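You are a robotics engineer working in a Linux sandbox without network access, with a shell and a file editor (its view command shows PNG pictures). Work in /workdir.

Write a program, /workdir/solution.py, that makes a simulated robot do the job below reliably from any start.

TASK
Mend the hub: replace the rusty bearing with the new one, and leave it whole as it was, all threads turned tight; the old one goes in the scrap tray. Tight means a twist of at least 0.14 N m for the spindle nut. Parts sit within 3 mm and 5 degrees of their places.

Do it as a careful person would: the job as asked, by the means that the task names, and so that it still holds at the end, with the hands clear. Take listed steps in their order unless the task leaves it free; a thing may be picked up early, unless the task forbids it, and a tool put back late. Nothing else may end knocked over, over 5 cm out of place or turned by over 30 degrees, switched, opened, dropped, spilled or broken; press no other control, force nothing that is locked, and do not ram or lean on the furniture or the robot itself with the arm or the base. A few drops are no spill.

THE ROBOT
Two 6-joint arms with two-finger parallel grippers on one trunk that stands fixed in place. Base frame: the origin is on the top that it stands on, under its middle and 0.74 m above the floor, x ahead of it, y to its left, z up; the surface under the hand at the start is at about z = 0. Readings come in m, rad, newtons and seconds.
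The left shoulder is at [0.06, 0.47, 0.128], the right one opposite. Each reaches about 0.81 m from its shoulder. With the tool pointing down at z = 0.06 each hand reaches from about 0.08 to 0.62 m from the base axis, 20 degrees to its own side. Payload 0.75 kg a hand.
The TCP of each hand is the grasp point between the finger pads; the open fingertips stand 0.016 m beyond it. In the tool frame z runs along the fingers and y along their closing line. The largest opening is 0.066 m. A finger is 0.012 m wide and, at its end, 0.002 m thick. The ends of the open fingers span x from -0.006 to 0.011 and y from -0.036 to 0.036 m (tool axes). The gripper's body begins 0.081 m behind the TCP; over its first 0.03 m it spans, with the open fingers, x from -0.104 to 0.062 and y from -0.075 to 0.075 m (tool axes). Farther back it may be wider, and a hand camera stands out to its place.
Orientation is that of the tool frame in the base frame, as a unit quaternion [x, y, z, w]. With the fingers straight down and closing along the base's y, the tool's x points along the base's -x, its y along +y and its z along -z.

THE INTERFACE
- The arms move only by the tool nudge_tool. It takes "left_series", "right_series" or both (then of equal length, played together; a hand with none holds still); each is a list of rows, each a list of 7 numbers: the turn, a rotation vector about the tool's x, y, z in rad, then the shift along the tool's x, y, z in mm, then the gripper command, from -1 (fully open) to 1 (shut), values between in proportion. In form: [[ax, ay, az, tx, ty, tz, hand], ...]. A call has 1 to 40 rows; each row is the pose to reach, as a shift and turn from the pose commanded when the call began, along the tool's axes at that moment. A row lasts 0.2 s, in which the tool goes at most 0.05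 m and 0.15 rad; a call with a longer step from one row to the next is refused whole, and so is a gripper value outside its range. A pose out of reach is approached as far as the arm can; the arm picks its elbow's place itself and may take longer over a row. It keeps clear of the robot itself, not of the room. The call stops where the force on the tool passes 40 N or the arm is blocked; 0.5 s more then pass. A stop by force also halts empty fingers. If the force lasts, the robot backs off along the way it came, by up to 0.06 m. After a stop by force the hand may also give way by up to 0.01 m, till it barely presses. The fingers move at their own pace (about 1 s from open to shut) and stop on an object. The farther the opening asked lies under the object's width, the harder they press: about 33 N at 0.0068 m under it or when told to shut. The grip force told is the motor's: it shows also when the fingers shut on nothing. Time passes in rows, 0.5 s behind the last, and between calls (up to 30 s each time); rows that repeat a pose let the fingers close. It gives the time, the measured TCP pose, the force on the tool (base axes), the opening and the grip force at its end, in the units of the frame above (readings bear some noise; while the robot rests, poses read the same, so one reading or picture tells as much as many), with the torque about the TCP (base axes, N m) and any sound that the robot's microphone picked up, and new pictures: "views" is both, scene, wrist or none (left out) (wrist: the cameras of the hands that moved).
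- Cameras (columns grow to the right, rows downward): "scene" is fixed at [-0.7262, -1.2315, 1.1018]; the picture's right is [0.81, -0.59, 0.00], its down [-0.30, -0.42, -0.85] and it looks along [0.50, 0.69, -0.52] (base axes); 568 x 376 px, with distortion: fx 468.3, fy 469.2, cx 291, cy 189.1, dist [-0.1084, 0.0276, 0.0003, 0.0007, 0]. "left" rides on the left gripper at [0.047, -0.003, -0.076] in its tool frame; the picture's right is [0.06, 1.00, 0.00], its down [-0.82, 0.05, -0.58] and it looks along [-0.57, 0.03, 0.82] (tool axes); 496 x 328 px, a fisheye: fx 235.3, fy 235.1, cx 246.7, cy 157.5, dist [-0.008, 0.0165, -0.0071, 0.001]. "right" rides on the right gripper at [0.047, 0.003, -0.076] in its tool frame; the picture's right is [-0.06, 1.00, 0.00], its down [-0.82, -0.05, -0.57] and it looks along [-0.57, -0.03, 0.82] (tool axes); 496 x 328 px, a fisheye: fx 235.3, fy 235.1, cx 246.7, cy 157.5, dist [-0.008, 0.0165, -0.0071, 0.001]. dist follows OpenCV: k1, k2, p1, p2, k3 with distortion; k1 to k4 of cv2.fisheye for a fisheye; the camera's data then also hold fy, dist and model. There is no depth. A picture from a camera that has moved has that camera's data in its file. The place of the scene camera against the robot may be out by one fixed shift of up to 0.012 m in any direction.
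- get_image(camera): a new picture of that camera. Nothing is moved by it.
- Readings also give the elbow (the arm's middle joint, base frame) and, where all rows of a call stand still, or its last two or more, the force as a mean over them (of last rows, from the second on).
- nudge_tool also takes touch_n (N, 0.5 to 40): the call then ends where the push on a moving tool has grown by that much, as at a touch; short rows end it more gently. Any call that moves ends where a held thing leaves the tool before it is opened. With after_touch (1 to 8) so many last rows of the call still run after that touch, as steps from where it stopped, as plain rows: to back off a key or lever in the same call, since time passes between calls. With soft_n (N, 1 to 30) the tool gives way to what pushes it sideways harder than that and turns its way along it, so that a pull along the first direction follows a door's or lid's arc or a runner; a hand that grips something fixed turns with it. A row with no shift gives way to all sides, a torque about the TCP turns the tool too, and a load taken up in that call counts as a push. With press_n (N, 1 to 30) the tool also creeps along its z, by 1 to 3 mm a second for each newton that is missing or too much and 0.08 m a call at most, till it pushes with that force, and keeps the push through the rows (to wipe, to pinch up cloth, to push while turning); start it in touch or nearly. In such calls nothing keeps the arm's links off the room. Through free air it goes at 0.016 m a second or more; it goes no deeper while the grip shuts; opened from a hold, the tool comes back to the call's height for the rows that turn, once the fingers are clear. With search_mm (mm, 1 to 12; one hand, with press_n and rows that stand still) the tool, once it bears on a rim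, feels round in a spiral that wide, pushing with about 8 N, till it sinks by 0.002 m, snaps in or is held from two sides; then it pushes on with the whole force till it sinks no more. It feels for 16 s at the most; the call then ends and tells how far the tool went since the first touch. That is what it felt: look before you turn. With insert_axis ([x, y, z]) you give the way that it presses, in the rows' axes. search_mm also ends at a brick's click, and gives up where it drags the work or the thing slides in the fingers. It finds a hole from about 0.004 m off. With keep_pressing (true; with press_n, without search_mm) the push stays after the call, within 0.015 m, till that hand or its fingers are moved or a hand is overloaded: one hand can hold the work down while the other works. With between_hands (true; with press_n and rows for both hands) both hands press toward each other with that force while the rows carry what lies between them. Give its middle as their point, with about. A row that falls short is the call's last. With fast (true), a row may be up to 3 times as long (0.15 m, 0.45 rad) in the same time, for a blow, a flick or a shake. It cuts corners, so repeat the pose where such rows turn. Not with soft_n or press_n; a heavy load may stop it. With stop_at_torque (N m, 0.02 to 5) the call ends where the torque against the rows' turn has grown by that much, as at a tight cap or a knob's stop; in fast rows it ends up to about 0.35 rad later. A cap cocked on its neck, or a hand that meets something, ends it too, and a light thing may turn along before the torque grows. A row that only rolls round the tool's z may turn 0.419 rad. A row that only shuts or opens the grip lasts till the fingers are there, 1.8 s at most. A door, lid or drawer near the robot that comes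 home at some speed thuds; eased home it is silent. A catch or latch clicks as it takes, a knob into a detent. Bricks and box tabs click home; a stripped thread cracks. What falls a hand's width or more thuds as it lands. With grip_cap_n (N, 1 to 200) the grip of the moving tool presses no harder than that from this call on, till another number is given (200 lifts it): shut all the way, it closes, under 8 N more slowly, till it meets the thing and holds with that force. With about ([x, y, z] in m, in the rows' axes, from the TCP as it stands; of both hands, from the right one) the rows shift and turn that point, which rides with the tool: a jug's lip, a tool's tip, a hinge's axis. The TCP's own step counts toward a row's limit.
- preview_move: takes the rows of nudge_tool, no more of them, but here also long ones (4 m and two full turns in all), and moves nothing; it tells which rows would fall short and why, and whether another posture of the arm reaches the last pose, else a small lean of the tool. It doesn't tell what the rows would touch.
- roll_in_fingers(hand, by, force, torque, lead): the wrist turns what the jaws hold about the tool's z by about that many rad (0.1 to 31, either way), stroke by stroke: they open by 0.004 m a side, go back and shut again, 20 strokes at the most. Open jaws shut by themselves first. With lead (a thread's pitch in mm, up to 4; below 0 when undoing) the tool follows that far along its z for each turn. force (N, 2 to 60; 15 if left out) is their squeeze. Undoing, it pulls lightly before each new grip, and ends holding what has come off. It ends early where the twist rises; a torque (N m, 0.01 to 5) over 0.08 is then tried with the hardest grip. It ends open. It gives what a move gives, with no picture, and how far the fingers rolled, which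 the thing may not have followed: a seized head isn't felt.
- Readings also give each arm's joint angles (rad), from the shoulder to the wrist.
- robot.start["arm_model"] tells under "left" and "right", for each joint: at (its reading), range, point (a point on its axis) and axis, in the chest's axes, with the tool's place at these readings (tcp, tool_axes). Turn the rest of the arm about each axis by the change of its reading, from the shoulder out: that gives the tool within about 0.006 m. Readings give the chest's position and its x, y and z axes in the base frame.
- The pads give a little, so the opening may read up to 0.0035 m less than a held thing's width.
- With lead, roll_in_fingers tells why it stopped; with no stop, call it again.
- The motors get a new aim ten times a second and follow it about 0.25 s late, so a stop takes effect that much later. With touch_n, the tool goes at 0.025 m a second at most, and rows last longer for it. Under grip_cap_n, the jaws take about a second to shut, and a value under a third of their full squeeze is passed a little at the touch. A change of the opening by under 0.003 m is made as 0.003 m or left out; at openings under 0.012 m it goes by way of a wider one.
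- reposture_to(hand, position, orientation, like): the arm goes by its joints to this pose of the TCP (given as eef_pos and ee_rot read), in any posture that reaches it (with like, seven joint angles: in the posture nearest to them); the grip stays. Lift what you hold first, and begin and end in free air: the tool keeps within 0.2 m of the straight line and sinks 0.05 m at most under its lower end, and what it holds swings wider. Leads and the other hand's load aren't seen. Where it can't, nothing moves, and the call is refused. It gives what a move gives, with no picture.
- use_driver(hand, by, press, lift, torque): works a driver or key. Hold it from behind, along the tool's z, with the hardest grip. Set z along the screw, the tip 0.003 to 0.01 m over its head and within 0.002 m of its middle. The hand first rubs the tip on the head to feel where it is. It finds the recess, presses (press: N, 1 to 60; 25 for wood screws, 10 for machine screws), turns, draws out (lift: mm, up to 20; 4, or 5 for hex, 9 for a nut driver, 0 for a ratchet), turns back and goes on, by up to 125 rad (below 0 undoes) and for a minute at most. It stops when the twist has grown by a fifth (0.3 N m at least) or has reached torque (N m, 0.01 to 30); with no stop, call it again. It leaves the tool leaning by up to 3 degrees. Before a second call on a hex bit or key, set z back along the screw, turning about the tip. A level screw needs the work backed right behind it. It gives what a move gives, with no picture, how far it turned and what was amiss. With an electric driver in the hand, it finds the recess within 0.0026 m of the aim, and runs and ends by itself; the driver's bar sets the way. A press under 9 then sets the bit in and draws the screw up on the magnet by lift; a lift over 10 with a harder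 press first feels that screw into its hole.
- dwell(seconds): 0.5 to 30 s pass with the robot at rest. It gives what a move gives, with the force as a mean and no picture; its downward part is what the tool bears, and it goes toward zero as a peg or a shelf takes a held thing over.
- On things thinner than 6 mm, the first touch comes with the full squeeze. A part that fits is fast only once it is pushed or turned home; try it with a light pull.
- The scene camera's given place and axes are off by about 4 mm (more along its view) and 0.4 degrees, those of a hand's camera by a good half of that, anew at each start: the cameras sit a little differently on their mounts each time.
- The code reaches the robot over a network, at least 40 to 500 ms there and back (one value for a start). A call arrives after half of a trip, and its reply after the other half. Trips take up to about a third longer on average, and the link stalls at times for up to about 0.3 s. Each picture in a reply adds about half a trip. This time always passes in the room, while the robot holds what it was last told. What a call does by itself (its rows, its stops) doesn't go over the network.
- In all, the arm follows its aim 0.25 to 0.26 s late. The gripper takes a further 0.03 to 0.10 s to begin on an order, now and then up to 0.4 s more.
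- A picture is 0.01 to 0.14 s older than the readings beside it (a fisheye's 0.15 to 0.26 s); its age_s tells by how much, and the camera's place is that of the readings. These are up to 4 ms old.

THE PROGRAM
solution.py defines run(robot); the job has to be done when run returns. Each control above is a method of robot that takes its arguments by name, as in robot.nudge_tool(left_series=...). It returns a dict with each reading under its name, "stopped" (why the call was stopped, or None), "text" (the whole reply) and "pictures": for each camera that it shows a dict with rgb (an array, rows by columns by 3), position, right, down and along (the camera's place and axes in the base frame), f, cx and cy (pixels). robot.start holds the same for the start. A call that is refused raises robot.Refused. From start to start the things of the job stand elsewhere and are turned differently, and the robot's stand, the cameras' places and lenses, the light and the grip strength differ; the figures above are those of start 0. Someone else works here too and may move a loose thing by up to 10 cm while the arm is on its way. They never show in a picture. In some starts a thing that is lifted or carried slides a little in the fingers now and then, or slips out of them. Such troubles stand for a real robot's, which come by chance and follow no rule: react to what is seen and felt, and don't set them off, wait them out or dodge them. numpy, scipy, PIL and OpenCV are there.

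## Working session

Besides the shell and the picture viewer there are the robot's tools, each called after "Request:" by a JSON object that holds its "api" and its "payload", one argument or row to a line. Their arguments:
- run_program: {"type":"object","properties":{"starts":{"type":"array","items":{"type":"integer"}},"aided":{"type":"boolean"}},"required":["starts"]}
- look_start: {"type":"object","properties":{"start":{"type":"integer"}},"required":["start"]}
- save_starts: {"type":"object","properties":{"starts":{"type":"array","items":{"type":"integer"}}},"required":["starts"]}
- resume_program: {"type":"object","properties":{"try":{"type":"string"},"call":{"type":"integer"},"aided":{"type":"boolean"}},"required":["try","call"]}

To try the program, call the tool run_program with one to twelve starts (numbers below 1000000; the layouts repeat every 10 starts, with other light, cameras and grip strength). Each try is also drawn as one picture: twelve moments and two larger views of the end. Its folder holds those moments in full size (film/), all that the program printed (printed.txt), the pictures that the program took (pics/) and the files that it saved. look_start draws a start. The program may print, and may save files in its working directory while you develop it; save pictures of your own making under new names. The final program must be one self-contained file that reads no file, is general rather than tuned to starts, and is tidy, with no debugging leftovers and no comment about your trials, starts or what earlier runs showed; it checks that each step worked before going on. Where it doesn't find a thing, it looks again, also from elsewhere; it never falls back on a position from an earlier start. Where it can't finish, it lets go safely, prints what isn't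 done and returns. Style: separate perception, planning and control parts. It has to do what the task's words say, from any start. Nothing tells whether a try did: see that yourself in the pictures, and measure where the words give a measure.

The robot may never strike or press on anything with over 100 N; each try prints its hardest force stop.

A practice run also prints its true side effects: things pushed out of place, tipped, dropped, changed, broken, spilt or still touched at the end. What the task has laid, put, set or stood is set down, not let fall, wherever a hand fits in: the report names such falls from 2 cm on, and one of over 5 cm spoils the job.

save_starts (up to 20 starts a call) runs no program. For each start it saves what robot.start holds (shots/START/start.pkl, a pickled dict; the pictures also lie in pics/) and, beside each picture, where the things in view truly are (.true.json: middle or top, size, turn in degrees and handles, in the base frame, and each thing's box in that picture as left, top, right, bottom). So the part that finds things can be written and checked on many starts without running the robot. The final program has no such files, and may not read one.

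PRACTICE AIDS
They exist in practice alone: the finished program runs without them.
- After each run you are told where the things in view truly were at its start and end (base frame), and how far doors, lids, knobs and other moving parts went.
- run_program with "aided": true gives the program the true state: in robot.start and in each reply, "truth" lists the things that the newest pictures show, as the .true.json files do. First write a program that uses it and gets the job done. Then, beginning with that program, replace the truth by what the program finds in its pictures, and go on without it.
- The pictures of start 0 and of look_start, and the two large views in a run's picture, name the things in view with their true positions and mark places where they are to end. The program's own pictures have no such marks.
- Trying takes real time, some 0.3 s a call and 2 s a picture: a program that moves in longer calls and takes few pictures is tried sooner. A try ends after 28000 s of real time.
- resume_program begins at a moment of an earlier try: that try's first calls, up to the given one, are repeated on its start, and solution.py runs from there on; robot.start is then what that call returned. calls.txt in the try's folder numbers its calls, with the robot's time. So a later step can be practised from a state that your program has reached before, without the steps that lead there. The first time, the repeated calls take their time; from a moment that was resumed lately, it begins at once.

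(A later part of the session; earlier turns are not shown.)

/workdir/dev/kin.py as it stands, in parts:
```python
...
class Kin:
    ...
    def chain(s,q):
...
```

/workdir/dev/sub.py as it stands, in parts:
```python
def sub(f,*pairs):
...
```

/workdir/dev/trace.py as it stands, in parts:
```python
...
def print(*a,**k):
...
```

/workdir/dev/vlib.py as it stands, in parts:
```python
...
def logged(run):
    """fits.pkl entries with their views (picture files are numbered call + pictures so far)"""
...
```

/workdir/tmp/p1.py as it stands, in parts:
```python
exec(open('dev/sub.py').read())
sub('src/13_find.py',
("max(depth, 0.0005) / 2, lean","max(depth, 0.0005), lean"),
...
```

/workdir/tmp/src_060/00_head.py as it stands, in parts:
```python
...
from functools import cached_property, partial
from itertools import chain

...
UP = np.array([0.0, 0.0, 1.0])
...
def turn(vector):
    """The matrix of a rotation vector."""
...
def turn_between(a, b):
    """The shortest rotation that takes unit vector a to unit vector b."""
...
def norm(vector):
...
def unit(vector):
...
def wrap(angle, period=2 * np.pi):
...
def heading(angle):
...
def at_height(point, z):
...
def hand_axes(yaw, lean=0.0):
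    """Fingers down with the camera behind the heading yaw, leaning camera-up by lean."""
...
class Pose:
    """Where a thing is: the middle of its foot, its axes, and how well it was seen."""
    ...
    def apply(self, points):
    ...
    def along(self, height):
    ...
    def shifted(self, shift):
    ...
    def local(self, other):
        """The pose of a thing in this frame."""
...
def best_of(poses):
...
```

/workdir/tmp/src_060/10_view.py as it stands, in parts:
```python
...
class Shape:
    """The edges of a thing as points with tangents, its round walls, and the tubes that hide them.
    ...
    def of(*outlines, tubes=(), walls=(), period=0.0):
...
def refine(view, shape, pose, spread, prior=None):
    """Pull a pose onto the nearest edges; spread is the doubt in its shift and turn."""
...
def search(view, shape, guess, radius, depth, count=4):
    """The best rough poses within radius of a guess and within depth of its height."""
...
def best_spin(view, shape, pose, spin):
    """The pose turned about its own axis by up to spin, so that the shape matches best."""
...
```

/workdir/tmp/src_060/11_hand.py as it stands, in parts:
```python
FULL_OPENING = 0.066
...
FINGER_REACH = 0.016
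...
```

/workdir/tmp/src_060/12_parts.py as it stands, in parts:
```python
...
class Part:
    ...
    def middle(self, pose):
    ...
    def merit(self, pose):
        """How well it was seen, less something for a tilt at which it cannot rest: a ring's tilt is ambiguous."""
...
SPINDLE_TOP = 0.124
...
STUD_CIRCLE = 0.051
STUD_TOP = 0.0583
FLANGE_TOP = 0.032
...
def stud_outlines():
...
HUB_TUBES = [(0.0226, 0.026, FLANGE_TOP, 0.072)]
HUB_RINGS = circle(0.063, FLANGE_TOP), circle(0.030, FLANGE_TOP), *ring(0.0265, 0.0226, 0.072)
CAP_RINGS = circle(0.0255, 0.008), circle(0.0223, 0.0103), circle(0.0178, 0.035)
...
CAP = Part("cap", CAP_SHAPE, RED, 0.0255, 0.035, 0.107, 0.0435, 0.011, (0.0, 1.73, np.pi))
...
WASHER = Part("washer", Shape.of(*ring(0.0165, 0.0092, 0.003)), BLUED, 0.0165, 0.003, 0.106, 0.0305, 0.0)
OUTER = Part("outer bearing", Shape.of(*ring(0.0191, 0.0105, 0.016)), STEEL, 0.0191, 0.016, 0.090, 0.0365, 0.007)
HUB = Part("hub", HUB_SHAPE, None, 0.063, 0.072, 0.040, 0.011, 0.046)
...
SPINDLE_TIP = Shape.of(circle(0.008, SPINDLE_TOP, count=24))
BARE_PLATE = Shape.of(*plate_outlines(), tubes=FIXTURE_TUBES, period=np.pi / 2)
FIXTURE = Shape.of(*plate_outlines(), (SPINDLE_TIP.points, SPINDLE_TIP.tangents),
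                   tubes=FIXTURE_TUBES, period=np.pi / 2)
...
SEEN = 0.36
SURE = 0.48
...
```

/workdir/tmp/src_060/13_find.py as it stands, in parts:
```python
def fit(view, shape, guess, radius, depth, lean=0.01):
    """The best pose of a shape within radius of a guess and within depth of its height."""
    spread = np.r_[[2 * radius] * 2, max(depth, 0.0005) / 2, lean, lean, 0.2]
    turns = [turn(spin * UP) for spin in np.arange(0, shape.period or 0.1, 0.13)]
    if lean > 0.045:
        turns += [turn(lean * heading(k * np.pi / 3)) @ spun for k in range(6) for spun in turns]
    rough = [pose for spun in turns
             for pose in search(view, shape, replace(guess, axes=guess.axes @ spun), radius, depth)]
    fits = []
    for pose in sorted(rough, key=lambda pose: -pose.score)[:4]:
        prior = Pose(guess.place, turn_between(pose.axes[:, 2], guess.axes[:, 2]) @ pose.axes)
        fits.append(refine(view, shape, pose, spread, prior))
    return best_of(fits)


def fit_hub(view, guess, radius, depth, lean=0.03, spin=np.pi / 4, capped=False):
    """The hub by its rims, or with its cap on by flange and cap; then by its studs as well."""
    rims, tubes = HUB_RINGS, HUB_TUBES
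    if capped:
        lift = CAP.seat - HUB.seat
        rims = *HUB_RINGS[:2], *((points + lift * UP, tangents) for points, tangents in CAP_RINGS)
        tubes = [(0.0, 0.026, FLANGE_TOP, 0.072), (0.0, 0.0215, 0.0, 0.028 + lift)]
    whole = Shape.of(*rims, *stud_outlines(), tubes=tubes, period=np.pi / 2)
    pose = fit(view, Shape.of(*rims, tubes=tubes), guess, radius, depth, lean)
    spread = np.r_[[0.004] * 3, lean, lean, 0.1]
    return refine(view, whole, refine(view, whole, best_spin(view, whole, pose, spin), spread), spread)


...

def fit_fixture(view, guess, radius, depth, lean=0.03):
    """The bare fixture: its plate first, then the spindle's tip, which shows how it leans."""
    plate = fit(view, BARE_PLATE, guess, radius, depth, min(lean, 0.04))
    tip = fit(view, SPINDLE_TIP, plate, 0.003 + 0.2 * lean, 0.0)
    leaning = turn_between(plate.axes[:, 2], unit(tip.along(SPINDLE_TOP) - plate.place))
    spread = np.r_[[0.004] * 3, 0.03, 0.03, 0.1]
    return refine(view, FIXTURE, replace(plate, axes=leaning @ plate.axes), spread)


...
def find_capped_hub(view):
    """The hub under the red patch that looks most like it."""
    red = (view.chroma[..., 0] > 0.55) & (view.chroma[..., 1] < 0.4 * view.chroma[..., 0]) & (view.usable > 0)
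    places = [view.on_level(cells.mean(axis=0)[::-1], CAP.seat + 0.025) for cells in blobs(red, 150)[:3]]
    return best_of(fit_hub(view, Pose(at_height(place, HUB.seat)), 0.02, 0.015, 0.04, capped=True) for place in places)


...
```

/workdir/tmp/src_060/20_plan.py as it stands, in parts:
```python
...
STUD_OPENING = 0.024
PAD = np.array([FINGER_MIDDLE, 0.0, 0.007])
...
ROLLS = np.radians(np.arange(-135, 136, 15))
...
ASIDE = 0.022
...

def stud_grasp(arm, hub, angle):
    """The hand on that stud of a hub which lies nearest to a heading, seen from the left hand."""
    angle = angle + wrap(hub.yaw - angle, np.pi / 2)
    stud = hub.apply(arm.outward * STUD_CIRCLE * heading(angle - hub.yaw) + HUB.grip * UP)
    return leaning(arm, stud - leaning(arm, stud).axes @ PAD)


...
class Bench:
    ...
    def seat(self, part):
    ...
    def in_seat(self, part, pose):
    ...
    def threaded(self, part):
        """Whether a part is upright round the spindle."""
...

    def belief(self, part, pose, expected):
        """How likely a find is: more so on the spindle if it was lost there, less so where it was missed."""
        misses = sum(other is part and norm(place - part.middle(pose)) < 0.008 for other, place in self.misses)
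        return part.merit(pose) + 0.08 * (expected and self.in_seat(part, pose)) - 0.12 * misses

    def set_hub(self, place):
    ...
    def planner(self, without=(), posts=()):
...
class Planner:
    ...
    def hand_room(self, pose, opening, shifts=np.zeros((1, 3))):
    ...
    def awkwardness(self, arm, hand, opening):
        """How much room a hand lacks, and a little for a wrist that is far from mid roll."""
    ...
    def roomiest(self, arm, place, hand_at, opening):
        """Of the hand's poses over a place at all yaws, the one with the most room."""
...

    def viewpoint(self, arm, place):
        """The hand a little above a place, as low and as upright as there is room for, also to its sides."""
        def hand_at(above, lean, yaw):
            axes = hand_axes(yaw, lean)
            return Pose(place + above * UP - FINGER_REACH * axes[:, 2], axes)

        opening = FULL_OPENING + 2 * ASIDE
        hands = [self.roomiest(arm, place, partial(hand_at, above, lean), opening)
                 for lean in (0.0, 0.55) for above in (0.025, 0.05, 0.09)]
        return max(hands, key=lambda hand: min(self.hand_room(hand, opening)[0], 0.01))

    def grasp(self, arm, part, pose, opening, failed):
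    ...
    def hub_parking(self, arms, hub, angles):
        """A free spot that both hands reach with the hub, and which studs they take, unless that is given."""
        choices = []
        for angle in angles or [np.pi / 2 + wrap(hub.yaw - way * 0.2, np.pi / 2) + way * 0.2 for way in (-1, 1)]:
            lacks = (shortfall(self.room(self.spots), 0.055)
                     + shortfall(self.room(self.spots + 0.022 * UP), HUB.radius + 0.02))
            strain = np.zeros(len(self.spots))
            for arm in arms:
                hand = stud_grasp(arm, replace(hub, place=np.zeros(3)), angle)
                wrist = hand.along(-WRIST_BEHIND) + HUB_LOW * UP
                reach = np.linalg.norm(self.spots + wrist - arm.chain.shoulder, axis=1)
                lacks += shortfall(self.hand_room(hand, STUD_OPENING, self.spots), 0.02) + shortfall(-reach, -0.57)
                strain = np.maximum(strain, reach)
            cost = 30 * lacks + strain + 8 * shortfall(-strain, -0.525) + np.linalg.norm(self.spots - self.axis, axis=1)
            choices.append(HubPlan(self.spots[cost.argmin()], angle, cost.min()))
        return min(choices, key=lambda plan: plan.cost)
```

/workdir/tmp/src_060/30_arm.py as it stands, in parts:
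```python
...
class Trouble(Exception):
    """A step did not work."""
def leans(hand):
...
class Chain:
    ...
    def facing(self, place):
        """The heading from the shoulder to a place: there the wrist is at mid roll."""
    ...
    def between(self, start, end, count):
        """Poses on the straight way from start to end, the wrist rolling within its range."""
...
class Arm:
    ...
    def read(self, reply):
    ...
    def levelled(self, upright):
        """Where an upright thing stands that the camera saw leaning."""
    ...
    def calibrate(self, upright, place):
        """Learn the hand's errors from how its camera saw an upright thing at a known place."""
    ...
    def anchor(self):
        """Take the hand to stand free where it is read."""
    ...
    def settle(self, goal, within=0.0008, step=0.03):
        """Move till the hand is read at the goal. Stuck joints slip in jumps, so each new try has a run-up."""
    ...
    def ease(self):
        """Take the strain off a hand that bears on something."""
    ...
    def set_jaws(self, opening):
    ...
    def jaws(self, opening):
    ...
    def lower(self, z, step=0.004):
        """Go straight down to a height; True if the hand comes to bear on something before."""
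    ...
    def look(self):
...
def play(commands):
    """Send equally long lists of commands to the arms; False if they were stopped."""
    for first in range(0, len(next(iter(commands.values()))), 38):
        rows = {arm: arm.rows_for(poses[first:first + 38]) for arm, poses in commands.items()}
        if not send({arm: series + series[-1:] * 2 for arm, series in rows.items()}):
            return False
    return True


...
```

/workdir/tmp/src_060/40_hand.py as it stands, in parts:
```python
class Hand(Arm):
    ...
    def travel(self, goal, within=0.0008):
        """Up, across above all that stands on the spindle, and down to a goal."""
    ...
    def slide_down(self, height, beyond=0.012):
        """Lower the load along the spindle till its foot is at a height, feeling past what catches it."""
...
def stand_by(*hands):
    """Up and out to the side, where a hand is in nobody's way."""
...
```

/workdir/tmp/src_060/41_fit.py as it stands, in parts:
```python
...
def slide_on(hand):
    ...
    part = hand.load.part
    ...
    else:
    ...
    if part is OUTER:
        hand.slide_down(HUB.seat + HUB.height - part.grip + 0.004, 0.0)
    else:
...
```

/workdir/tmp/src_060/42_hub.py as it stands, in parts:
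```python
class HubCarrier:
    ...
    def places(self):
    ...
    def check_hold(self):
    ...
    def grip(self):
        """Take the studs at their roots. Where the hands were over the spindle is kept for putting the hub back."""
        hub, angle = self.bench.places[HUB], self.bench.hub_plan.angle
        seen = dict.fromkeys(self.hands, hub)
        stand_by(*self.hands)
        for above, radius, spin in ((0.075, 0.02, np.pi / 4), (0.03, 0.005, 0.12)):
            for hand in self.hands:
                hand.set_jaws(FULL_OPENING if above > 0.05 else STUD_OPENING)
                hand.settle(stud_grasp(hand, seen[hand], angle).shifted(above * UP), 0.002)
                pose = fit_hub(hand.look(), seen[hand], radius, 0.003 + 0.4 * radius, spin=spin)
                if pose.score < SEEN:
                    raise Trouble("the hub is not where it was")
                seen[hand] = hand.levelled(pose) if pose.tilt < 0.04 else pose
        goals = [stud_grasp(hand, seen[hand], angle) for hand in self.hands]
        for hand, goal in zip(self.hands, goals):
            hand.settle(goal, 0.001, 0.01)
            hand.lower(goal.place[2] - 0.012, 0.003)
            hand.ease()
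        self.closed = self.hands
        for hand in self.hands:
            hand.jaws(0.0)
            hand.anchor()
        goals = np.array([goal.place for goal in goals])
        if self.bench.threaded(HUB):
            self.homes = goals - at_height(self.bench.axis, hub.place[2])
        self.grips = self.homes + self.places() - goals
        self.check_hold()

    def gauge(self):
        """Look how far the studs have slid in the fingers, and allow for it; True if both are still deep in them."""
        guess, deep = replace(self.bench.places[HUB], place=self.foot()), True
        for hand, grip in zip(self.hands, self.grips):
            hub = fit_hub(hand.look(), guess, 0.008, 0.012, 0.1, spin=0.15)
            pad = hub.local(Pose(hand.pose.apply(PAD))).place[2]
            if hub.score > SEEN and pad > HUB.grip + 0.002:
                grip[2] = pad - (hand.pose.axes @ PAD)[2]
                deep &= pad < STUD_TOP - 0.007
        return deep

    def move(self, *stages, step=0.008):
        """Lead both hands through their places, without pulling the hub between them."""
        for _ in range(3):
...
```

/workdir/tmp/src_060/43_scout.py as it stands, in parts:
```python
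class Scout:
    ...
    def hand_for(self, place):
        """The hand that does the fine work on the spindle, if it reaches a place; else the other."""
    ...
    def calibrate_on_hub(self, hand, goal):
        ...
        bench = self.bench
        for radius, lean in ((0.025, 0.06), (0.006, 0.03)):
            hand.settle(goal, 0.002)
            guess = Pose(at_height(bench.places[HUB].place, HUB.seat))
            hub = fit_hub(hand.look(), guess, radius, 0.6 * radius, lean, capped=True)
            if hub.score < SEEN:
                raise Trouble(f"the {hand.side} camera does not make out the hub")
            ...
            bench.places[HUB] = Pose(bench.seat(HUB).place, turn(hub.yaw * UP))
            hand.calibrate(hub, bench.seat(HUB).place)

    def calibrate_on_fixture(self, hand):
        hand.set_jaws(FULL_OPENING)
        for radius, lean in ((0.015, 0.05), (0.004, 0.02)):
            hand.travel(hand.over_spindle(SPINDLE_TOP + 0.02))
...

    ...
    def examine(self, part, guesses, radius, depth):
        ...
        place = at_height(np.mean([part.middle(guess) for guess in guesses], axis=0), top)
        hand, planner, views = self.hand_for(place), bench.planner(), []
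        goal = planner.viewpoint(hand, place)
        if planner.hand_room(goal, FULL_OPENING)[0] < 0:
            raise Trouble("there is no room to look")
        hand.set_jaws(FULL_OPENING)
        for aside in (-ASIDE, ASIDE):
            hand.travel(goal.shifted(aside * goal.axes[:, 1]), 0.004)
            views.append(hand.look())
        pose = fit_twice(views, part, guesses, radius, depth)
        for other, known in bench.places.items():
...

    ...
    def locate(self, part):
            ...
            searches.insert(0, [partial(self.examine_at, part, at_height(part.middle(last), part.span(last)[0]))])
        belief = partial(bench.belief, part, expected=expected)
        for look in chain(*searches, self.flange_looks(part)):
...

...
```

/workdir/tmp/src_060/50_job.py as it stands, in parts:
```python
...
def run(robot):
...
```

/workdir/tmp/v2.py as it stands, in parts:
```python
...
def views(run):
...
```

```bash
cd /workdir; cat dev/sub.py; cat > tmp/w2.py <<'E'
exec(open('dev/vlib.py').read())
import time,sys
from multiprocessing import Pool
cv2.setNumThreads(1)
def fit_upright(view, base, tip, guess, radius, depth, lean):
    low, high = base.points[:, 2].mean(), tip.points[:, 2].mean()
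    foot = fit(view, base, guess, radius, depth, min(lean, 0.04))
    head = fit(view, tip, foot, 0.003 + (high - low) * lean, 0.0)
    leaning = turn_between(foot.axes[:, 2], unit(head.along(high) - foot.along(low)))
    return Pose(foot.along(low) - leaning @ foot.axes[:, 2] * low, leaning @ foot.axes)
def fit_hub2(view, guess, radius, depth, lean=0.03, spin=np.pi / 4, capped=False):
    tops, tubes = HUB_RINGS[2:], HUB_TUBES
    if capped:
        lift = CAP.seat - HUB.seat
        tops = [(points + lift * UP, tangents) for points, tangents in CAP_RINGS]
        tubes = [(0.0, 0.026, FLANGE_TOP, 0.072), (0.0, 0.0215, 0.0, 0.028 + lift)]
    flange, top, rims, whole = (Shape.of(*o, tubes=tubes) for o in (HUB_RINGS[:2], tops, [*HUB_RINGS[:2], *tops], [*HUB_RINGS[:2], *tops, *stud_outlines()]))
    spread = np.r_[[0.004] * 3, 0.04, 0.04, 0.1]
    poses = [fit(view, rims, guess, radius, depth, min(lean, 0.04))]
    if lean > 0.04:
        poses.append(refine(view, rims, fit_upright(view, flange, top, guess, radius, depth, lean), spread))
    return best_of(refine(view, whole, refine(view, whole, best_spin(view, whole, pose, spin), spread), spread) for pose in poses)
def job(run):
    out=[]; rng=np.random.default_rng(0)
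    for e,v in logged(run):
        if e['name']!='fit_hub': continue
        a=e['args']; g=Pose(**a[0]); p=Pose(**e['pose'])
        if len(a)>3 and a[3]==0.06:
            for tilt in (0,0.06,0.12):
                R=turn(tilt*heading(rng.uniform(0,7))); piv=p.along(0.04); cam0=v.camera
                v.camera=Pose(piv+R@(cam0.place-piv),R@cam0.axes); want=R@p.axes[:,2]
                t=time.time(); o=fit_hub(v,g,a[1],a[2],0.06,capped=True); t1=time.time(); n=fit_hub2(v,g,a[1],a[2],0.2,capped=True); t2=time.time()
                v.camera=cam0
                out.append((run[5:],e['pic'],tilt,p.score,p.tilt,o.score,np.degrees(norm(o.axes[:,2]-want)),n.score,np.degrees(norm(n.axes[:,2]-want)),t1-t,t2-t1))
        if e['pic']>60: break
    return out
runs=[r for r in sorted(glob.glob('runs/0[56]*_start*')) if os.path.exists(r+'/state_00.pkl') and os.path.exists(r+'/fits.pkl') and r>'runs/053']
with Pool(os.cpu_count()) as P: R=sum(P.map(job,runs),[])
print(len(R),os.cpu_count())
for tilt in (0,0.06,0.12):
    r=np.array([x[3:] for x in R if x[2]==tilt]); print(tilt,len(r),'old bad',(r[:,3]>1).sum(),'new bad',(r[:,5]>1).sum(),'scores',r[:,2].mean().round(3),r[:,4].mean().round(3),'min new',r[:,4].min().round(2),'time',r[:,6:].mean(0))
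for x in R:
    if x[8]>1: print(x[:3],np.round(x[3:],2))
E
time python3 tmp/w2.py
```

```text
def sub(f,*pairs):
    f='/workdir/'+f; s=open(f).read()
    for a,b in pairs:
        assert s.count(a)==1,(f,a,s.count(a)); s=s.replace(a,b)
    open(f,'w').write(s)
225 2
0 75 old bad 0 new bad 2 scores 0.58 0.581 min new 0.45 time [3.5881 0.8621]
0.06 75 old bad 10 new bad 2 scores 0.566 0.583 min new 0.51 time [3.5743 0.8442]
0.12 75 old bad 44 new bad 22 scores 0.482 0.536 min new 0.29 time [3.4928 0.845 ]
('053_start14', 9, 0.12) [0.6  0.01 0.44 3.43 0.48 1.88 2.48 0.56]
('053_start14', 15, 0.12) [0.59 0.05 0.42 3.32 0.29 8.33 2.74 0.73]
('053_start15', 8, 0.12) [0.55 0.01 0.39 4.33 0.46 2.   2.44 0.67]
('053_start16', 9, 0.12) [0.55 0.04 0.4  3.25 0.45 1.9  3.39 0.87]
('053_start21', 33, 0.12) [0.57 0.01 0.57 0.   0.32 3.94 5.83 1.47]
('054_start0', 9, 0.12) [0.62 0.06 0.46 4.05 0.49 1.96 2.77 0.74]
('054_start4', 9, 0.12) [0.55 0.01 0.37 4.42 0.44 1.88 2.44 0.63]
('054_start5', 9, 0.12) [0.61 0.01 0.41 4.45 0.49 2.04 2.55 1.23]
('054_start5', 61, 0.12) [0.61 0.03 0.39 2.97 0.29 5.71 5.05 1.03]
('054_start7', 9, 0.12) [0.61 0.01 0.4  3.95 0.46 1.82 1.92 0.48]
('058_start23', 9, 0.12) [0.57 0.03 0.43 3.78 0.48 1.88 2.12 0.64]
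('058_start23', 16, 0.12) [0.58 0.04 0.38 4.72 0.33 7.03 2.39 0.63]
('058_start24', 9, 0.12) [0.63 0.01 0.63 0.   0.47 1.69 2.12 0.75]
('058_start25', 8, 0.12) [0.59 0.01 0.41 4.52 0.47 1.89 2.04 0.49]
('058_start25', 59, 0.12) [0.6  0.02 0.38 2.91 0.3  5.54 4.98 1.02]
('058_start26', 8, 0.12) [0.57 0.05 0.42 3.03 0.44 2.05 2.24 0.68]
('058_start27', 9, 0.12) [0.6  0.01 0.41 4.34 0.45 1.76 1.95 0.49]
('058_start29', 15, 0) [0.48 0.13 0.48 0.   0.51 1.63 2.24 0.55]
('058_start29', 15, 0.06) [0.48 0.13 0.48 0.01 0.51 1.63 2.27 0.54]
('058_start29', 15, 0.12) [0.48 0.13 0.3  5.97 0.51 1.63 2.25 0.56]
('058_start30', 9, 0.12) [0.63 0.06 0.45 3.89 0.46 2.07 2.28 0.53]
('058_start31', 57, 0.12) [0.57 0.01 0.57 0.   0.37 2.72 4.35 0.95]
('061_start35', 9, 0.12) [0.57 0.01 0.42 4.3  0.48 2.02 1.94 0.58]
('061_start39', 16, 0) [0.39 0.08 0.39 0.   0.45 5.63 3.21 0.82]
('061_start39', 16, 0.06) [0.39 0.08 0.55 3.37 0.54 3.4  3.25 0.73]
('061_start39', 16, 0.12) [0.39 0.08 0.32 4.11 0.42 2.91 3.31 0.99]
real	8m42.275s
user	14m25.325s
sys	2m7.725s
```

```bash
cd /workdir; python3 - <<'E'
import sys; sys.path.insert(0,'dev')
from sub import sub
sub('src/13_find.py',
('''    """The best pose of a shape within radius of a guess and within depth of its height."""
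''','''    """The best pose of a shape within radius of a guess and within depth of its height."""
'''),
('''def fit_hub(view, guess, radius, depth, lean=0.03, spin=np.pi / 4, capped=False):
    """The hub by its rims, or with its cap on by flange and cap; then by its studs as well."""
    rims, tubes = HUB_RINGS, HUB_TUBES
    if capped:
        lift = CAP.seat - HUB.seat
        rims = *HUB_RINGS[:2], *((points + lift * UP, tangents) for points, tangents in CAP_RINGS)
        tubes = [(0.0, 0.026, FLANGE_TOP, 0.072), (0.0, 0.0215, 0.0, 0.028 + lift)]
    whole = Shape.of(*rims, *stud_outlines(), tubes=tubes, period=np.pi / 2)
    pose = fit(view, Shape.of(*rims, tubes=tubes), guess, radius, depth, lean)
    spread = np.r_[[0.004] * 3, lean, lean, 0.1]
    return refine(view, whole, refine(view, whole, best_spin(view, whole, pose, spin), spread), spread)
''','''def fit_leaning(view, base, tip, guess, radius, depth, lean):
    """A tall thing by its base and then by its tip, which shows how it leans."""
    low, high = base.points[:, 2].mean(), tip.points[:, 2].mean()
    foot = fit(view, base, guess, radius, depth, min(lean, 0.04))
    head = fit(view, tip, foot, 0.003 + (high - low) * lean, 0.0)
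    axes = turn_between(foot.axes[:, 2], unit(head.along(high) - foot.along(low))) @ foot.axes
    return Pose(foot.along(low) - low * axes[:, 2], axes)


def fit_hub(view, guess, radius, depth, lean=0.03, spin=np.pi / 4, capped=False):
    """The hub by its flange and its top, which may be the cap; then by its studs as well."""
    base, top, tubes = HUB_RINGS[:2], HUB_RINGS[2:], HUB_TUBES
    if capped:
        lift = CAP.seat - HUB.seat
        top = [(points + lift * UP, tangents) for points, tangents in CAP_RINGS]
        tubes = [(0.0, 0.026, FLANGE_TOP, 0.072), (0.0, 0.0215, 0.0, 0.028 + lift)]
    flange, tip, rims, whole = (Shape.of(*outlines, tubes=tubes) for outlines in
                                (base, top, [*base, *top], [*base, *top, *stud_outlines()]))
    spread = np.r_[[0.004] * 3, min(lean, 0.06), min(lean, 0.06), 0.1]
    poses = [fit(view, rims, guess, radius, depth, min(lean, 0.04))]
    if lean > 0.04:
        poses.append(fit_leaning(view, flange, tip, guess, radius, depth, lean))
        poses.append(fit_leaning(view, flange, tip, poses[-1], 0.004, 0.004, 0.06))
    return best_of(refine(view, whole, refine(view, whole, best_spin(view, whole, pose, spin), spread), spread)
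                   for pose in poses)
'''),
('''    """The bare fixture: its plate first, then the spindle's tip, which shows how it leans."""
    plate = fit(view, BARE_PLATE, guess, radius, depth, min(lean, 0.04))
    tip = fit(view, SPINDLE_TIP, plate, 0.003 + 0.2 * lean, 0.0)
    leaning = turn_between(plate.axes[:, 2], unit(tip.along(SPINDLE_TOP) - plate.place))
    spread = np.r_[[0.004] * 3, 0.03, 0.03, 0.1]
    return refine(view, FIXTURE, replace(plate, axes=leaning @ plate.axes), spread)
''','''    """The bare fixture, by its plate and the spindle's tip."""
    rough = fit_leaning(view, BARE_PLATE, SPINDLE_TIP, guess, radius, depth, lean)
    return refine(view, FIXTURE, rough, np.r_[[0.004] * 3, 0.03, 0.03, 0.1])
'''),
('def fit_fixture(view, guess, radius, depth, lean=0.03):','def fit_fixture(view, guess, radius, depth, lean):'),
)
E
cat > tmp/w2.py <<'E'
exec(open('dev/vlib.py').read())
import time,sys
from multiprocessing import Pool
cv2.setNumThreads(1)
def job(run):
    out=[]; rng=np.random.default_rng(0)
    for e,v in logged(run):
        a=e['args']; p=Pose(**e['pose'])
        if e['name']=='fit_hub' and len(a)>3 and a[3]==0.06:
            g=Pose(**a[0])
            for tilt in (0,0.12):
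                R=turn(tilt*heading(rng.uniform(0,7))); piv=p.along(0.04); cam0=v.camera
                v.camera=Pose(piv+R@(cam0.place-piv),R@cam0.axes); want=R@p.axes[:,2]
                t=time.time(); n=fit_hub(v,g,a[1],a[2],0.2,capped=True); t2=time.time()
                v.camera=cam0
                out.append(('cal',run[5:],e['pic'],tilt,p.score,p.tilt,n.score,np.degrees(norm(n.axes[:,2]-want)),t2-t))
        if e['name']=='fit_hub' and len(a)>3 and a[3]==0.1:
            g=Pose(**a[0]); t=time.time(); n=fit_hub(v,g,a[1],a[2],0.15,spin=0.15); t2=time.time()
            out.append(('gauge',run[5:],e['pic'],0,p.score,p.tilt,n.score,np.degrees(norm(n.axes[:,2]-p.axes[:,2])),t2-t))
        if e['name']=='fit_fixture':
            g=Pose(**a[0]); t=time.time(); n=fit_fixture(v,g,a[1],a[2],{0.05:0.12,0.02:0.04}[a[3]]); t2=time.time()
            out.append(('fix',run[5:],e['pic'],0,p.score,p.tilt,n.score,np.degrees(norm(n.axes[:,2]-p.axes[:,2])),t2-t))
        if e['pic']>700: break
    return out
runs=[r for r in sorted(glob.glob('runs/0[56]*_start*')) if os.path.exists(r+'/state_00.pkl') and os.path.exists(r+'/fits.pkl') and r>'runs/053']
with Pool(os.cpu_count()) as P: R=sum(P.map(job,runs),[])
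for k,tilt in (('cal',0),('cal',0.12),('gauge',0),('fix',0)):
    r=np.array([x[4:] for x in R if x[3]==tilt and x[0]==k]); print(k,tilt,len(r),'bad',(r[:,3]>1).sum(),'scores',r[:,0].mean().round(3),r[:,2].mean().round(3),'min new',r[:,2].min().round(2),'time',r[:,4].mean())
for x in R:
    if x[7]>1: print(x[:4],np.round(x[4:],2))
E
time python3 tmp/w2.py
```

```text
cal 0 75 bad 2 scores 0.58 0.583 min new 0.51 time 1.0701745128631592
cal 0.12 75 bad 3 scores 0.58 0.58 min new 0.42 time 1.0441082032521565
gauge 0 74 bad 8 scores 0.426 0.433 min new 0.28 time 0.7808782828820718
fix 0 68 bad 0 scores 0.679 0.679 min new 0.61 time 0.6583707157303306
('cal', '053_start14', 15, 0.12) [0.59 0.05 0.44 3.62 1.  ]
('gauge', '058_start24', 246, 0) [0.43 0.02 0.45 1.82 0.96]
('gauge', '058_start25', 490, 0) [0.38 0.11 0.46 1.95 0.56]
('gauge', '058_start26', 514, 0) [0.33 0.03 0.42 4.02 0.72]
('cal', '058_start29', 15, 0) [0.48 0.13 0.51 1.63 0.83]
('cal', '058_start29', 15, 0.12) [0.48 0.13 0.51 1.63 0.86]
('gauge', '058_start30', 478, 0) [0.31 0.08 0.38 1.55 0.85]
('gauge', '058_start32', 495, 0) [0.36 0.04 0.42 1.08 0.76]
('gauge', '061_start35', 547, 0) [0.4  0.02 0.42 1.32 0.74]
('gauge', '061_start38', 486, 0) [0.39 0.1  0.28 5.9  0.92]
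('cal', '061_start39', 16, 0) [0.39 0.08 0.55 3.37 0.82]
('cal', '061_start39', 16, 0.12) [0.39 0.08 0.42 2.97 1.2 ]
('gauge', '061_start39', 229, 0) [0.38 0.02 0.38 1.48 1.09]
real	2m57.456s
user	5m0.136s
sys	0m12.481s
```

```bash
cd /workdir; tail -48 runs/061_start39/trace.txt | cut -c1-220; grep -A12 -B12 '^ *43 Mishap\|^ *376 Mishap' runs/061_start35/trace.txt | cut -c1-200
```

```text
2100      . settle n1  r [ 143.9 -169.3   88.2] off[-0.8 -0.5  2.5] F[2. 0. 6.] Tz0.04 w0.0659
2105      . settle n1  r [ 101.1 -158.    86.6] off[-0.5  1.8  0.9] F[0. 1. 7.] Tz0.01 w0.0659
2106      ~ fit_twice pic 2106 P([ 140.  -183.5   30.5] tilt 0.1 yaw 0 s0.07) 
2106     < examine P([ 140.  -183.5   30.5] tilt 0.1 yaw 0 s0.07)
2106     > examine outer bearing (P([ 188.2 -165.7   28.6] tilt 0.0 yaw 0 s0.00)) 0.02 0.012
2106  > refit_hub
2106   > to_spindle
2106    > grip
2111     . settle n3  l [158.5 -75.4 122.3] off[ 0.4  1.1 -0.8] F[ 1. -3.  5.] Tz-0.05 w0.0659
2112     ~ fit_hub pic 2112 P([ 154.3 -142.5    1.6] tilt 0.6 yaw 9 s0.59) our-stud hub d[-1.7 -4.5  1.6] t0 y-128.0
2114     . settle n2  r [ 156.9 -189.2  123.1] off[0.4 0.3 0.8] F[ 0. -0.  6.] Tz0.20 w0.0659
2115     ~ fit_hub pic 2115 P([ 157.6 -134.5    0.6] tilt 3.1 yaw -3 s0.54) our-stud hub d[1.6 3.5 0.6] t0 y-128.0
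2116     . settle n1  l [ 205.9 -130.2   81.5] off[-0.4  0.2 -1.6] F[-7. 17. -2.] Tz0.09 w0.0238
2117     ~ fit_hub pic 2117 P([ 152.2 -144.8    2.6] tilt 0.6 yaw 8 s0.55) our-stud hub d[-3.8 -6.8  2.6] t0 y-128.0
2118     . settle n1  r [ 158.9 -191.8   81.2] off[ 0.1 -1.3 -0.9] F[-0.  0.  6.] Tz0.24 w0.0246
2119     ~ fit_hub pic 2119 P([ 163.1 -133.6   -0.2] tilt 2.9 yaw -0 s0.45) our-stud hub d[ 7.1  4.4 -0.2] t0 y-128.0
2122     . settle n3  l [ 204.4 -132.3   54. ] off[0.5 0.3 0.3] F[ 2. -2.  5.] Tz-0.13 w0.0238
2123       .. l [ 205.1 -132.5   51.8] off[1.2 0.1 1.1] F[ 3. -1.  9.] Tz-0.24 w0.0238
2124       .. l [ 205.4 -133.4   51.7] off[ 1.5 -0.8  4. ] F[ 3. -2. 11.] Tz-0.25 w0.0238
2125       .. l [ 205.8 -134.    51.7] off[ 1.9 -1.4  7. ] F[ 3. -3. 14.] Tz-0.29 w0.0238
2125     . lower n3 True l [ 205.8 -134.    51.7] off[ 1.9 -1.4  7. ] F[ 3. -3. 14.] Tz-0.29 w0.0238
2129     . settle n3  r [ 166.  -190.5   50.9] off[-0.3 -0.9 -0.4] F[-0.  1.  6.] Tz0.25 w0.0246
2130       .. r [ 166.2 -189.9   50.3] off[-0.1 -0.3  2. ] F[ 0. -4. 15.] Tz0.32 w0.0246
2131       .. r [ 166.5 -189.    50.2] off[0.2 0.6 4.9] F[-1. -7. 19.] Tz0.37 w0.0246
2132       .. r [ 167.  -187.7   50. ] off[0.7 1.9 7.7] F[-0. -9. 26.] Tz0.39 w0.0250
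2132     . lower n3 True r [ 167.  -187.7   50. ] off[0.7 1.9 7.7] F[-0. -9. 26.] Tz0.39 w0.0250
2134     . jaws n1  l [ 204.2 -135.    53.4] off[-1.6 -1.   1.7] F[-1.  2.  0.] Tz-0.01 w0.0113
2135     . jaws n1  r [ 167.  -187.2   50.2] off[0.  0.5 0.2] F[-1. -1.  1.] Tz-0.07 w0.0113
2137    > gauge
2138     W four-stud hub [0.154, -0.143, 0.047] tilt 14 yaw -124.0 was [0.156, -0.138, 0.036] -128.0
2138     W small outer bearing [0.151, -0.139, 0.068] tilt 14 yaw -120.0 was [0.155, -0.138, 0.058] -122.0
2138     ~ fit_hub pic 2138 P([ 175.2 -158.5   28.1] tilt 2.4 yaw 7 s0.14) 
2139     W four-stud hub [0.155, -0.142, 0.048] tilt 15 yaw -125.0 was [0.154, -0.143, 0.047] -124.0
2139     W small outer bearing [0.152, -0.138, 0.069] tilt 15 yaw -120.0 was [0.151, -0.139, 0.068] -120.0
2139     ~ fit_hub pic 2139 P([ 173.5 -158.4   26.1] tilt 1.3 yaw 1 s0.12) 
2139    < gauge True
2139    . lift n4  l [ 200.3 -134.    68.3] off[ -6.    1.  -18.8] F[ -2.  -3. -14.] Tz0.14 w0.0125 r [ 167.  -189.    73.9] off[ 0.5 -3.4 -8.2] F[  4.   4. -18.] Tz-0.30 w0.0109
2140    !! stopped in row 23 (left hand): the held thing left the tool; the commanded pose is now the measured one
2140 Mishap: a stud of the hub is not in the fingers.
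=== TROUBLE 15 2140 no more tries
2142    .. r [ 99.3   7.5 199.3] off[-6.1  0.4  0.2] F[-3. -2. 10.] Tz0.06 w0.0109
2143    .. r [ 99.1   7.4 199.1] off[-6.3  0.3  4. ] F[-2. -1. 16.] Tz0.00 w0.0109
2144    .. r [ 98.9   7.1 199. ] off[-6.5  0.   7.9] F[-3. -4. 18.] Tz-0.09 w0.0109
2145    .. r [ 98.4   7.  198.6] off[-7.  -0.1 11.5] F[-4. -7. 21.] Tz-0.16 w0.0109
2147  . jaws n1  r [ 96.4   5.9 196.5] off[-2.  -1.1 -2.1] F[0. 1. 1.] Tz0.04 w0.0242
2151  . jaws n1  r [100.1   7.8 256.3] off[1.6 0.5 1.4] F[-1. -3. -3.] Tz-0.07 w0.0300
2151  > give_up
2151  > give_up
  35     . settle n2  r [ 188.3 -158.2   43.8] off[-1.3  0.3  0.1] F[-0.  2.  5.] Tz0.00 w0.0660
  36     ~ fit pic 36 P([ 188.7 -159.8    1.5] tilt 0.4 yaw -0 s0.60) new bearing d[ 5.7 -0.8  1.5] t0 y12.0
  39     . settle n3  r [ 189.4 -157.8   22.3] off[-0.7 -0.5  0.4] F[1. 1. 6.] Tz-0.06 w0.0660
  39    < reach_for P([ 188.7 -159.8    1.5] tilt 0.4 yaw -0 s0.60)
  40    . jaws n1  r [ 189.4 -158.    22.1] off[-0.7 -0.7  0.2] F[-1. -1.  7.] Tz-0.04 w0.0433
  40    > draw_up
  41     > gauge
  42      W new bearing [0.183, -0.16, 0.025] tilt 0 yaw 12.0 was [0.183, -0.159, 0.008] 12.0
  42      ~ fit_held pic 42 P([ 188.6 -160.4   18.5] tilt 0.6 yaw -0 s0.54) new bearing d[ 5.6 -0.4  1.5] t0 y12.0
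  42   > park
  42    > set_down [270.0, -120.0, 0.0]
  43     !! stopped in row 7 (right hand): the held thing left the tool; the commanded pose is now the measured one heard: thud
  43 Mishap: the right arm was stopped on its way: stopped in row 7 (right hand): the held thing left the tool; the commanded pose is now the measured one.
  43  > recover new bearing
  45   > locate new bearing
  45    > survey
  49     W new bearing [0.181, -0.158, 0.008] tilt 0 yaw 15.0 was [0.183, -0.16, 0.025] 12.0
  55    < survey (   )
  55    ~ find_upright pic 55 P([ 188.8 -159.3    0. ] tilt 0.0 yaw 0 s0.65) new bearing d[ 7.8 -1.3  0. ] t0 y15.0
  55    > find_changes (   ) new bearing arr
  55    < find_changes ()
  55    > examine new bearing (P([ 188.8 -159.3    0. ] tilt 0.0 yaw 0 s0.00)) 0.02 0.012
  59     . settle n1  r [ 209.9 -167.3   58.2] off[0.8 0.3 1.2] F[1. 2. 4.] Tz-0.03 w0.0656
  64     . settle n1  r [ 168.  -151.8   57.9] off[-0.5 -1.   0.9] F[1. 1. 6.] Tz-0.04 w0.0656
  65     ~ fit_twice pic 65 P([ 185.4 -160.1    2.3] tilt 0.4 yaw -0 s0.60) new bearing d[ 4.4 -2.1  2.3] t0 y15.0
--
 363   > take rusty bearing
 363    > reach_seat rusty bearing
 368     . settle n2  l [141.8  46.8  82. ] off[-0.5  0.4 -1.5] F[ 1. -2.  5.] Tz-0.02 w0.0660
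 370     . settle n2  l [142.5  47.4  65.5] off[ 0.5  0.3 -0.1] F[ 0. -1.  5.] Tz0.03 w0.0660
 370    < reach_seat P([141.8  49.3  45. ] tilt 0.0 yaw 0 s0.00)
 371    . jaws n1  l [141.5  47.3  65.3] off[-0.5  0.2 -0.3] F[-1.  0.  7.] Tz-0.05 w0.0431
 371    > draw_up
 372       .. l [141.3  47.9  66.8] off[-0.2  0.6 -2.5] F[-0.  0. -9.] Tz-0.01 w0.0429
 373       .. l [141.7  47.3  71. ] off[ 0.2  0.  -2.3] F[-1.  2. -8.] Tz-0.01 w0.0429
 374       .. l [141.8  47.1  75.1] off[ 0.3 -0.2 -2.2] F[ 0. -0. -8.] Tz-0.03 w0.0429
 375       .. l [142.   46.4  79.1] off[ 0.5 -0.9 -2.2] F[ 0. -2. -8.] Tz-0.02 w0.0429
 376     !! stopped in row 12 (left hand): the held thing left the tool; the commanded pose is now the measured one
 376 Mishap: the left arm was stopped on its way: stopped in row 12 (left hand): the held thing left the tool; the commanded pose is now the measured one.
 376  > recover rusty bearing
 379   > locate rusty bearing
 379    > examine rusty bearing (P([141.8  49.3  45. ] tilt 0.0 yaw 0 s0.00) P([140.2  49.3  49.3] til 0.01 0.005
 383     . settle n1  l [120.2  56.2 206.9] off[-0.8 -0.2 -1.4] F[-1. 11. -4.] Tz0.03 w0.0656
 384     W bearing spacer [0.261, 0.369, 0.014] tilt 0 yaw -159.0 was [0.14, 0.049, 0.148] -92.0
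 388     . settle n1  l [162.6  42.7 207.9] off[ 0.   0.6 -0.4] F[-2. 10. -4.] Tz-0.02 w0.0656
 389     ~ fit_twice pic 389 P([142.8  50.5  45. ] tilt 0.1 yaw 0 s0.40) usty bearing d[2.8 0.5 0. ] t0 y-133.0
 389    < examine P([142.8  50.5  45. ] tilt 0.1 yaw 0 s0.40)
 389  > scrap
 389   > take rusty bearing
 389    > reach_seat rusty bearing
 393     . settle n1  l [142.6  46.7  83.6] off[ 0.3 -0.1  0.6] F[ 1. -2.  5.] Tz0.00 w0.0656
```

```bash
cd /workdir; grep -h "W four-stud hub" runs/05[3-9]*/trace.txt runs/061*/trace.txt | sed 's/.*tilt \([0-9]*\) .*/\1/' | sort -n | uniq -c | tr '\n' ';'; python3 - <<'E'
import sys; sys.path.insert(0,'dev')
from sub import sub
sub('src/13_find.py',
('''    turns = [turn(spin * UP) for spin in np.arange(0, shape.period or 0.1, 0.13)]
    if lean > 0.045:
        turns += [turn(lean * heading(k * np.pi / 3)) @ spun for k in range(6) for spun in turns]
    rough = [pose for spun in turns
             for pose in search(view, shape, replace(guess, axes=guess.axes @ spun), radius, depth)]
    fits = []
    for pose in sorted(rough, key=lambda pose: -pose.score)[:4]:
        prior = Pose(guess.place, turn_between(pose.axes[:, 2], guess.axes[:, 2]) @ pose.axes)
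        fits.append(refine(view, shape, pose, spread, prior))
    return best_of(fits)
''','''    rough = [pose for spin in np.arange(0, shape.period or 0.1, 0.13)
             for pose in search(view, shape, replace(guess, axes=guess.axes @ turn(spin * UP)), radius, depth)]
    return best_of(refine(view, shape, pose, spread, Pose(guess.place, pose.axes))
                   for pose in sorted(rough, key=lambda pose: -pose.score)[:4])
'''),
('0.02, 0.015, 0.04, capped=True)','0.02, 0.015, 0.2, capped=True)'),
)
sub('src/12_parts.py',('STEEL, 0.0191, 0.016, 0.090, 0.0365, 0.007)','STEEL, 0.0191, 0.016, 0.090, 0.0365, 0.0105)'))
sub('src/41_fit.py',('hand.slide_down(HUB.seat + HUB.height - part.grip + 0.004, 0.0)','hand.slide_down(HUB.seat + HUB.height - part.grip)'))
sub('src/20_plan.py',
('''    def belief(self, part, pose, expected):
        """How likely a find is: more so on the spindle if it was lost there, less so where it was missed."""
        misses = sum(other is part and norm(place - part.middle(pose)) < 0.008 for other, place in self.misses)
        return part.merit(pose) + 0.08 * (expected and self.in_seat(part, pose)) - 0.12 * misses
''','''    def belief(self, part, pose, last):
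        """How likely a find is: more so where the part was last, unless it has been missed there."""
        misses = sum(other is part and norm(place - part.middle(pose)) < 0.008 for other, place in self.misses)
        stayed = last is not None and norm(part.middle(pose) - part.middle(last)) < 0.006 + 0.1 * part.radius
        return part.merit(pose) + (-0.12 * misses if misses else 0.08 * stayed)
'''),
('''    def viewpoint(self, arm, place):
        """The hand a little above a place, as low and as upright as there is room for, also to its sides."""
        def hand_at(above, lean, yaw):
            axes = hand_axes(yaw, lean)
            return Pose(place + above * UP - FINGER_REACH * axes[:, 2], axes)

        opening = FULL_OPENING + 2 * ASIDE
        hands = [self.roomiest(arm, place, partial(hand_at, above, lean), opening)
                 for lean in (0.0, 0.55) for above in (0.025, 0.05, 0.09)]
        return max(hands, key=lambda hand: min(self.hand_room(hand, opening)[0], 0.01))
''','''    def viewpoints(self, arm, place):
        """Two poses side by side a little above a place, as low and as upright as there is room for; or none."""
        for lean, above in product((0.0, 0.55), (0.025, 0.05, 0.09)):
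            all_axes = [hand_axes(arm.chain.facing(place) + roll, lean) for roll in ROLLS]
            pairs = [[Pose(place + above * UP + axes @ [0.0, aside, -FINGER_REACH], axes) for aside in (-ASIDE, ASIDE)]
                     for axes in all_axes]
            pairs = [pair for pair in pairs if min(self.hand_room(hand, FULL_OPENING)[0] for hand in pair) >= 0.01]
            if pairs:
                return min(pairs, key=lambda pair: sum(self.awkwardness(arm, hand, FULL_OPENING) for hand in pair))
        return []
'''),
('''def stud_grasp(arm, hub, angle):
    """The hand on that stud of a hub which lies nearest to a heading, seen from the left hand."""
    angle = angle + wrap(hub.yaw - angle, np.pi / 2)
    stud = hub.apply(arm.outward * STUD_CIRCLE * heading(angle - hub.yaw) + HUB.grip * UP)
''','''def stud_near(hub, angle):
    """The heading of that stud of a hub which lies nearest to a heading."""
    return angle + wrap(hub.yaw - angle, np.pi / 2)


def stud_grasp(arm, hub, angle):
    """The left hand on the stud near a heading, or the right hand on the stud opposite."""
    stud = hub.apply(arm.outward * STUD_CIRCLE * heading(stud_near(hub, angle) - hub.yaw) + HUB.grip * UP)
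'''),
('[np.pi / 2 + wrap(hub.yaw - way * 0.2, np.pi / 2) + way * 0.2 for way in (-1, 1)]','[stud_near(hub, np.pi / 2 + way * 0.2) for way in (-1, 1)]'),
)
sub('src/00_head.py',('from itertools import chain','from itertools import chain, product'))
sub('src/30_arm.py',
('''    """Send equally long lists of commands to the arms; False if they were stopped."""
''','''    """Send equally long lists of commands to the arms; False if they were stopped."""
    if any(norm(poses[0].place - arm.command.place) > 0.04 for arm, poses in commands.items()):
        commands = {arm: arm.chain.between(arm.command, poses[0], 2) + poses[1:] for arm, poses in commands.items()}
'''))
sub('src/43_scout.py',
('''        for radius, lean in ((0.025, 0.06), (0.006, 0.03)):
            hand.settle(goal, 0.002)
            guess = Pose(at_height(bench.places[HUB].place, HUB.seat))
            hub = fit_hub(hand.look(), guess, radius, 0.6 * radius, lean, capped=True)
''','''        for count in range(4):
            hand.settle(goal, 0.002)
            guess = Pose(at_height(bench.places[HUB].place, HUB.seat))
            hub = fit_hub(hand.look(), guess, 0.025, 0.015, 0.2, capped=True)
'''),
('''            hand.calibrate(hub, bench.seat(HUB).place)
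''','''            hand.calibrate(hub, bench.seat(HUB).place)
            if count and hub.score > SURE and hub.tilt < 0.02:
                break
'''),
('for radius, lean in ((0.015, 0.05), (0.004, 0.02)):','for radius, lean in ((0.015, 0.12), (0.004, 0.04)):'),
('''        hand, planner, views = self.hand_for(place), bench.planner(), []
        goal = planner.viewpoint(hand, place)
        if planner.hand_room(goal, FULL_OPENING)[0] < 0:
            raise Trouble("there is no room to look")
        hand.set_jaws(FULL_OPENING)
        for aside in (-ASIDE, ASIDE):
            hand.travel(goal.shifted(aside * goal.axes[:, 1]), 0.004)
            views.append(hand.look())
''','''        hand, views = self.hand_for(place), []
        hand.set_jaws(FULL_OPENING)
        for goal in bench.planner().viewpoints(hand, place):
            hand.travel(goal, 0.004)
            views.append(hand.look())
        if not views:
            raise Trouble("there is no room to look")
'''),
('belief = partial(bench.belief, part, expected=expected)','belief = partial(bench.belief, part, last=last)'),
)
sub('src/42_hub.py',
('''        """Take the studs at their roots. Where the hands were over the spindle is kept for putting the hub back."""
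        hub, angle = self.bench.places[HUB], self.bench.hub_plan.angle
        seen = dict.fromkeys(self.hands, hub)
        stand_by(*self.hands)
        for above, radius, spin in ((0.075, 0.02, np.pi / 4), (0.03, 0.005, 0.12)):
            for hand in self.hands:
                hand.set_jaws(FULL_OPENING if above > 0.05 else STUD_OPENING)
                hand.settle(stud_grasp(hand, seen[hand], angle).shifted(above * UP), 0.002)
                pose = fit_hub(hand.look(), seen[hand], radius, 0.003 + 0.4 * radius, spin=spin)
                if pose.score < SEEN:
                    raise Trouble("the hub is not where it was")
                seen[hand] = hand.levelled(pose) if pose.tilt < 0.04 else pose
        goals = [stud_grasp(hand, seen[hand], angle) for hand in self.hands]
        for hand, goal in zip(self.hands, goals):
            hand.settle(goal, 0.001, 0.01)
            hand.lower(goal.place[2] - 0.012, 0.003)
            hand.ease()
        self.closed = self.hands
        for hand in self.hands:
            hand.jaws(0.0)
            hand.anchor()
        goals = np.array([goal.place for goal in goals])
        if self.bench.threaded(HUB):
            self.homes = goals - at_height(self.bench.axis, hub.place[2])
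        self.grips = self.homes + self.places() - goals
        self.check_hold()

    def gauge(self):
        """Look how far the studs have slid in the fingers, and allow for it; True if both are still deep in them."""
        guess, deep = replace(self.bench.places[HUB], place=self.foot()), True
        for hand, grip in zip(self.hands, self.grips):
            hub = fit_hub(hand.look(), guess, 0.008, 0.012, 0.1, spin=0.15)
            pad = hub.local(Pose(hand.pose.apply(PAD))).place[2]
            if hub.score > SEEN and pad > HUB.grip + 0.002:
                grip[2] = pad - (hand.pose.axes @ PAD)[2]
                deep &= pad < STUD_TOP - 0.007
        return deep
''','''        """Take the studs at their roots. Where the hands were over the spindle is kept for putting the hub back."""
        goals = self.approach()
        for hand, goal in zip(self.hands, goals):
            hand.settle(goal.shifted(0.004 * UP), 0.001, 0.01)
            hand.jaws(HUB.width + 0.006)
            hand.lower(goal.place[2] - 0.012, 0.003)
            hand.ease()
        self.closed = self.hands
        for hand in self.hands:
            hand.jaws(0.0)
            hand.anchor()
        goals = np.array([goal.place for goal in goals])
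        middles = goals - (goals - goals.mean(axis=0)) * [1, 1, 0]
        if self.bench.threaded(HUB):
            self.homes = middles - at_height(self.bench.axis, self.bench.places[HUB].place[2])
        self.grips = self.homes + self.places() - middles
        self.check_hold()

    def approach(self):
        """Bring the hands over opposite studs, looking twice; gives the poses in which to grip them."""
        hub, angle = self.bench.places[HUB], self.bench.hub_plan.angle
        seen = dict.fromkeys(self.hands, hub)
        stand_by(*self.hands)
        for above, radius, spin in ((0.075, 0.02, np.pi / 4), (0.03, 0.005, 0.12)):
            for hand in self.hands:
                hand.set_jaws(FULL_OPENING if above > 0.05 else STUD_OPENING)
                hand.settle(stud_grasp(hand, seen[hand], angle).shifted(above * UP), 0.002)
                pose = fit_hub(hand.look(), seen[hand], radius, 0.003 + 0.4 * radius, spin=spin)
                if pose.score < SEEN:
                    raise Trouble("the hub is not where it was")
                seen[hand] = hand.levelled(pose) if pose.tilt < 0.04 else pose
                if hand is self.hands[0] and above > 0.05:
                    hub.axes, angle = turn(pose.yaw * UP), stud_near(pose, np.clip(angle, 1.3, 1.84))
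        return [stud_grasp(hand, seen[hand], angle) for hand in self.hands]

    def gauge(self):
        """Look how far the studs have slid in the fingers, and allow for it; True if the hub still hangs well."""
        guess, scores, well = replace(self.bench.places[HUB], place=self.foot()), [], True
        for hand, grip in zip(self.hands, self.grips):
            hub = fit_hub(hand.look(), guess, 0.008, 0.012, 0.15, spin=0.15)
            pad = hub.local(Pose(hand.pose.apply(PAD))).place[2]
            scores.append(hub.score)
            if hub.score > SEEN and pad > HUB.grip + 0.002:
                grip[2] = pad - (hand.pose.axes @ PAD)[2]
                well &= pad < STUD_TOP - 0.007
        return well and max(scores) > 0.7 * SEEN
'''))
E
python3 dev/build.py dev
```

```text
     89 0;     10 1;     17 2;     16 3;      2 4;      6 5;      4 6;      1 14;      1 15;      1 58;      1 122;      2 134;      1 158;built 2287 lines
undefined [] unused [] [] long []
```

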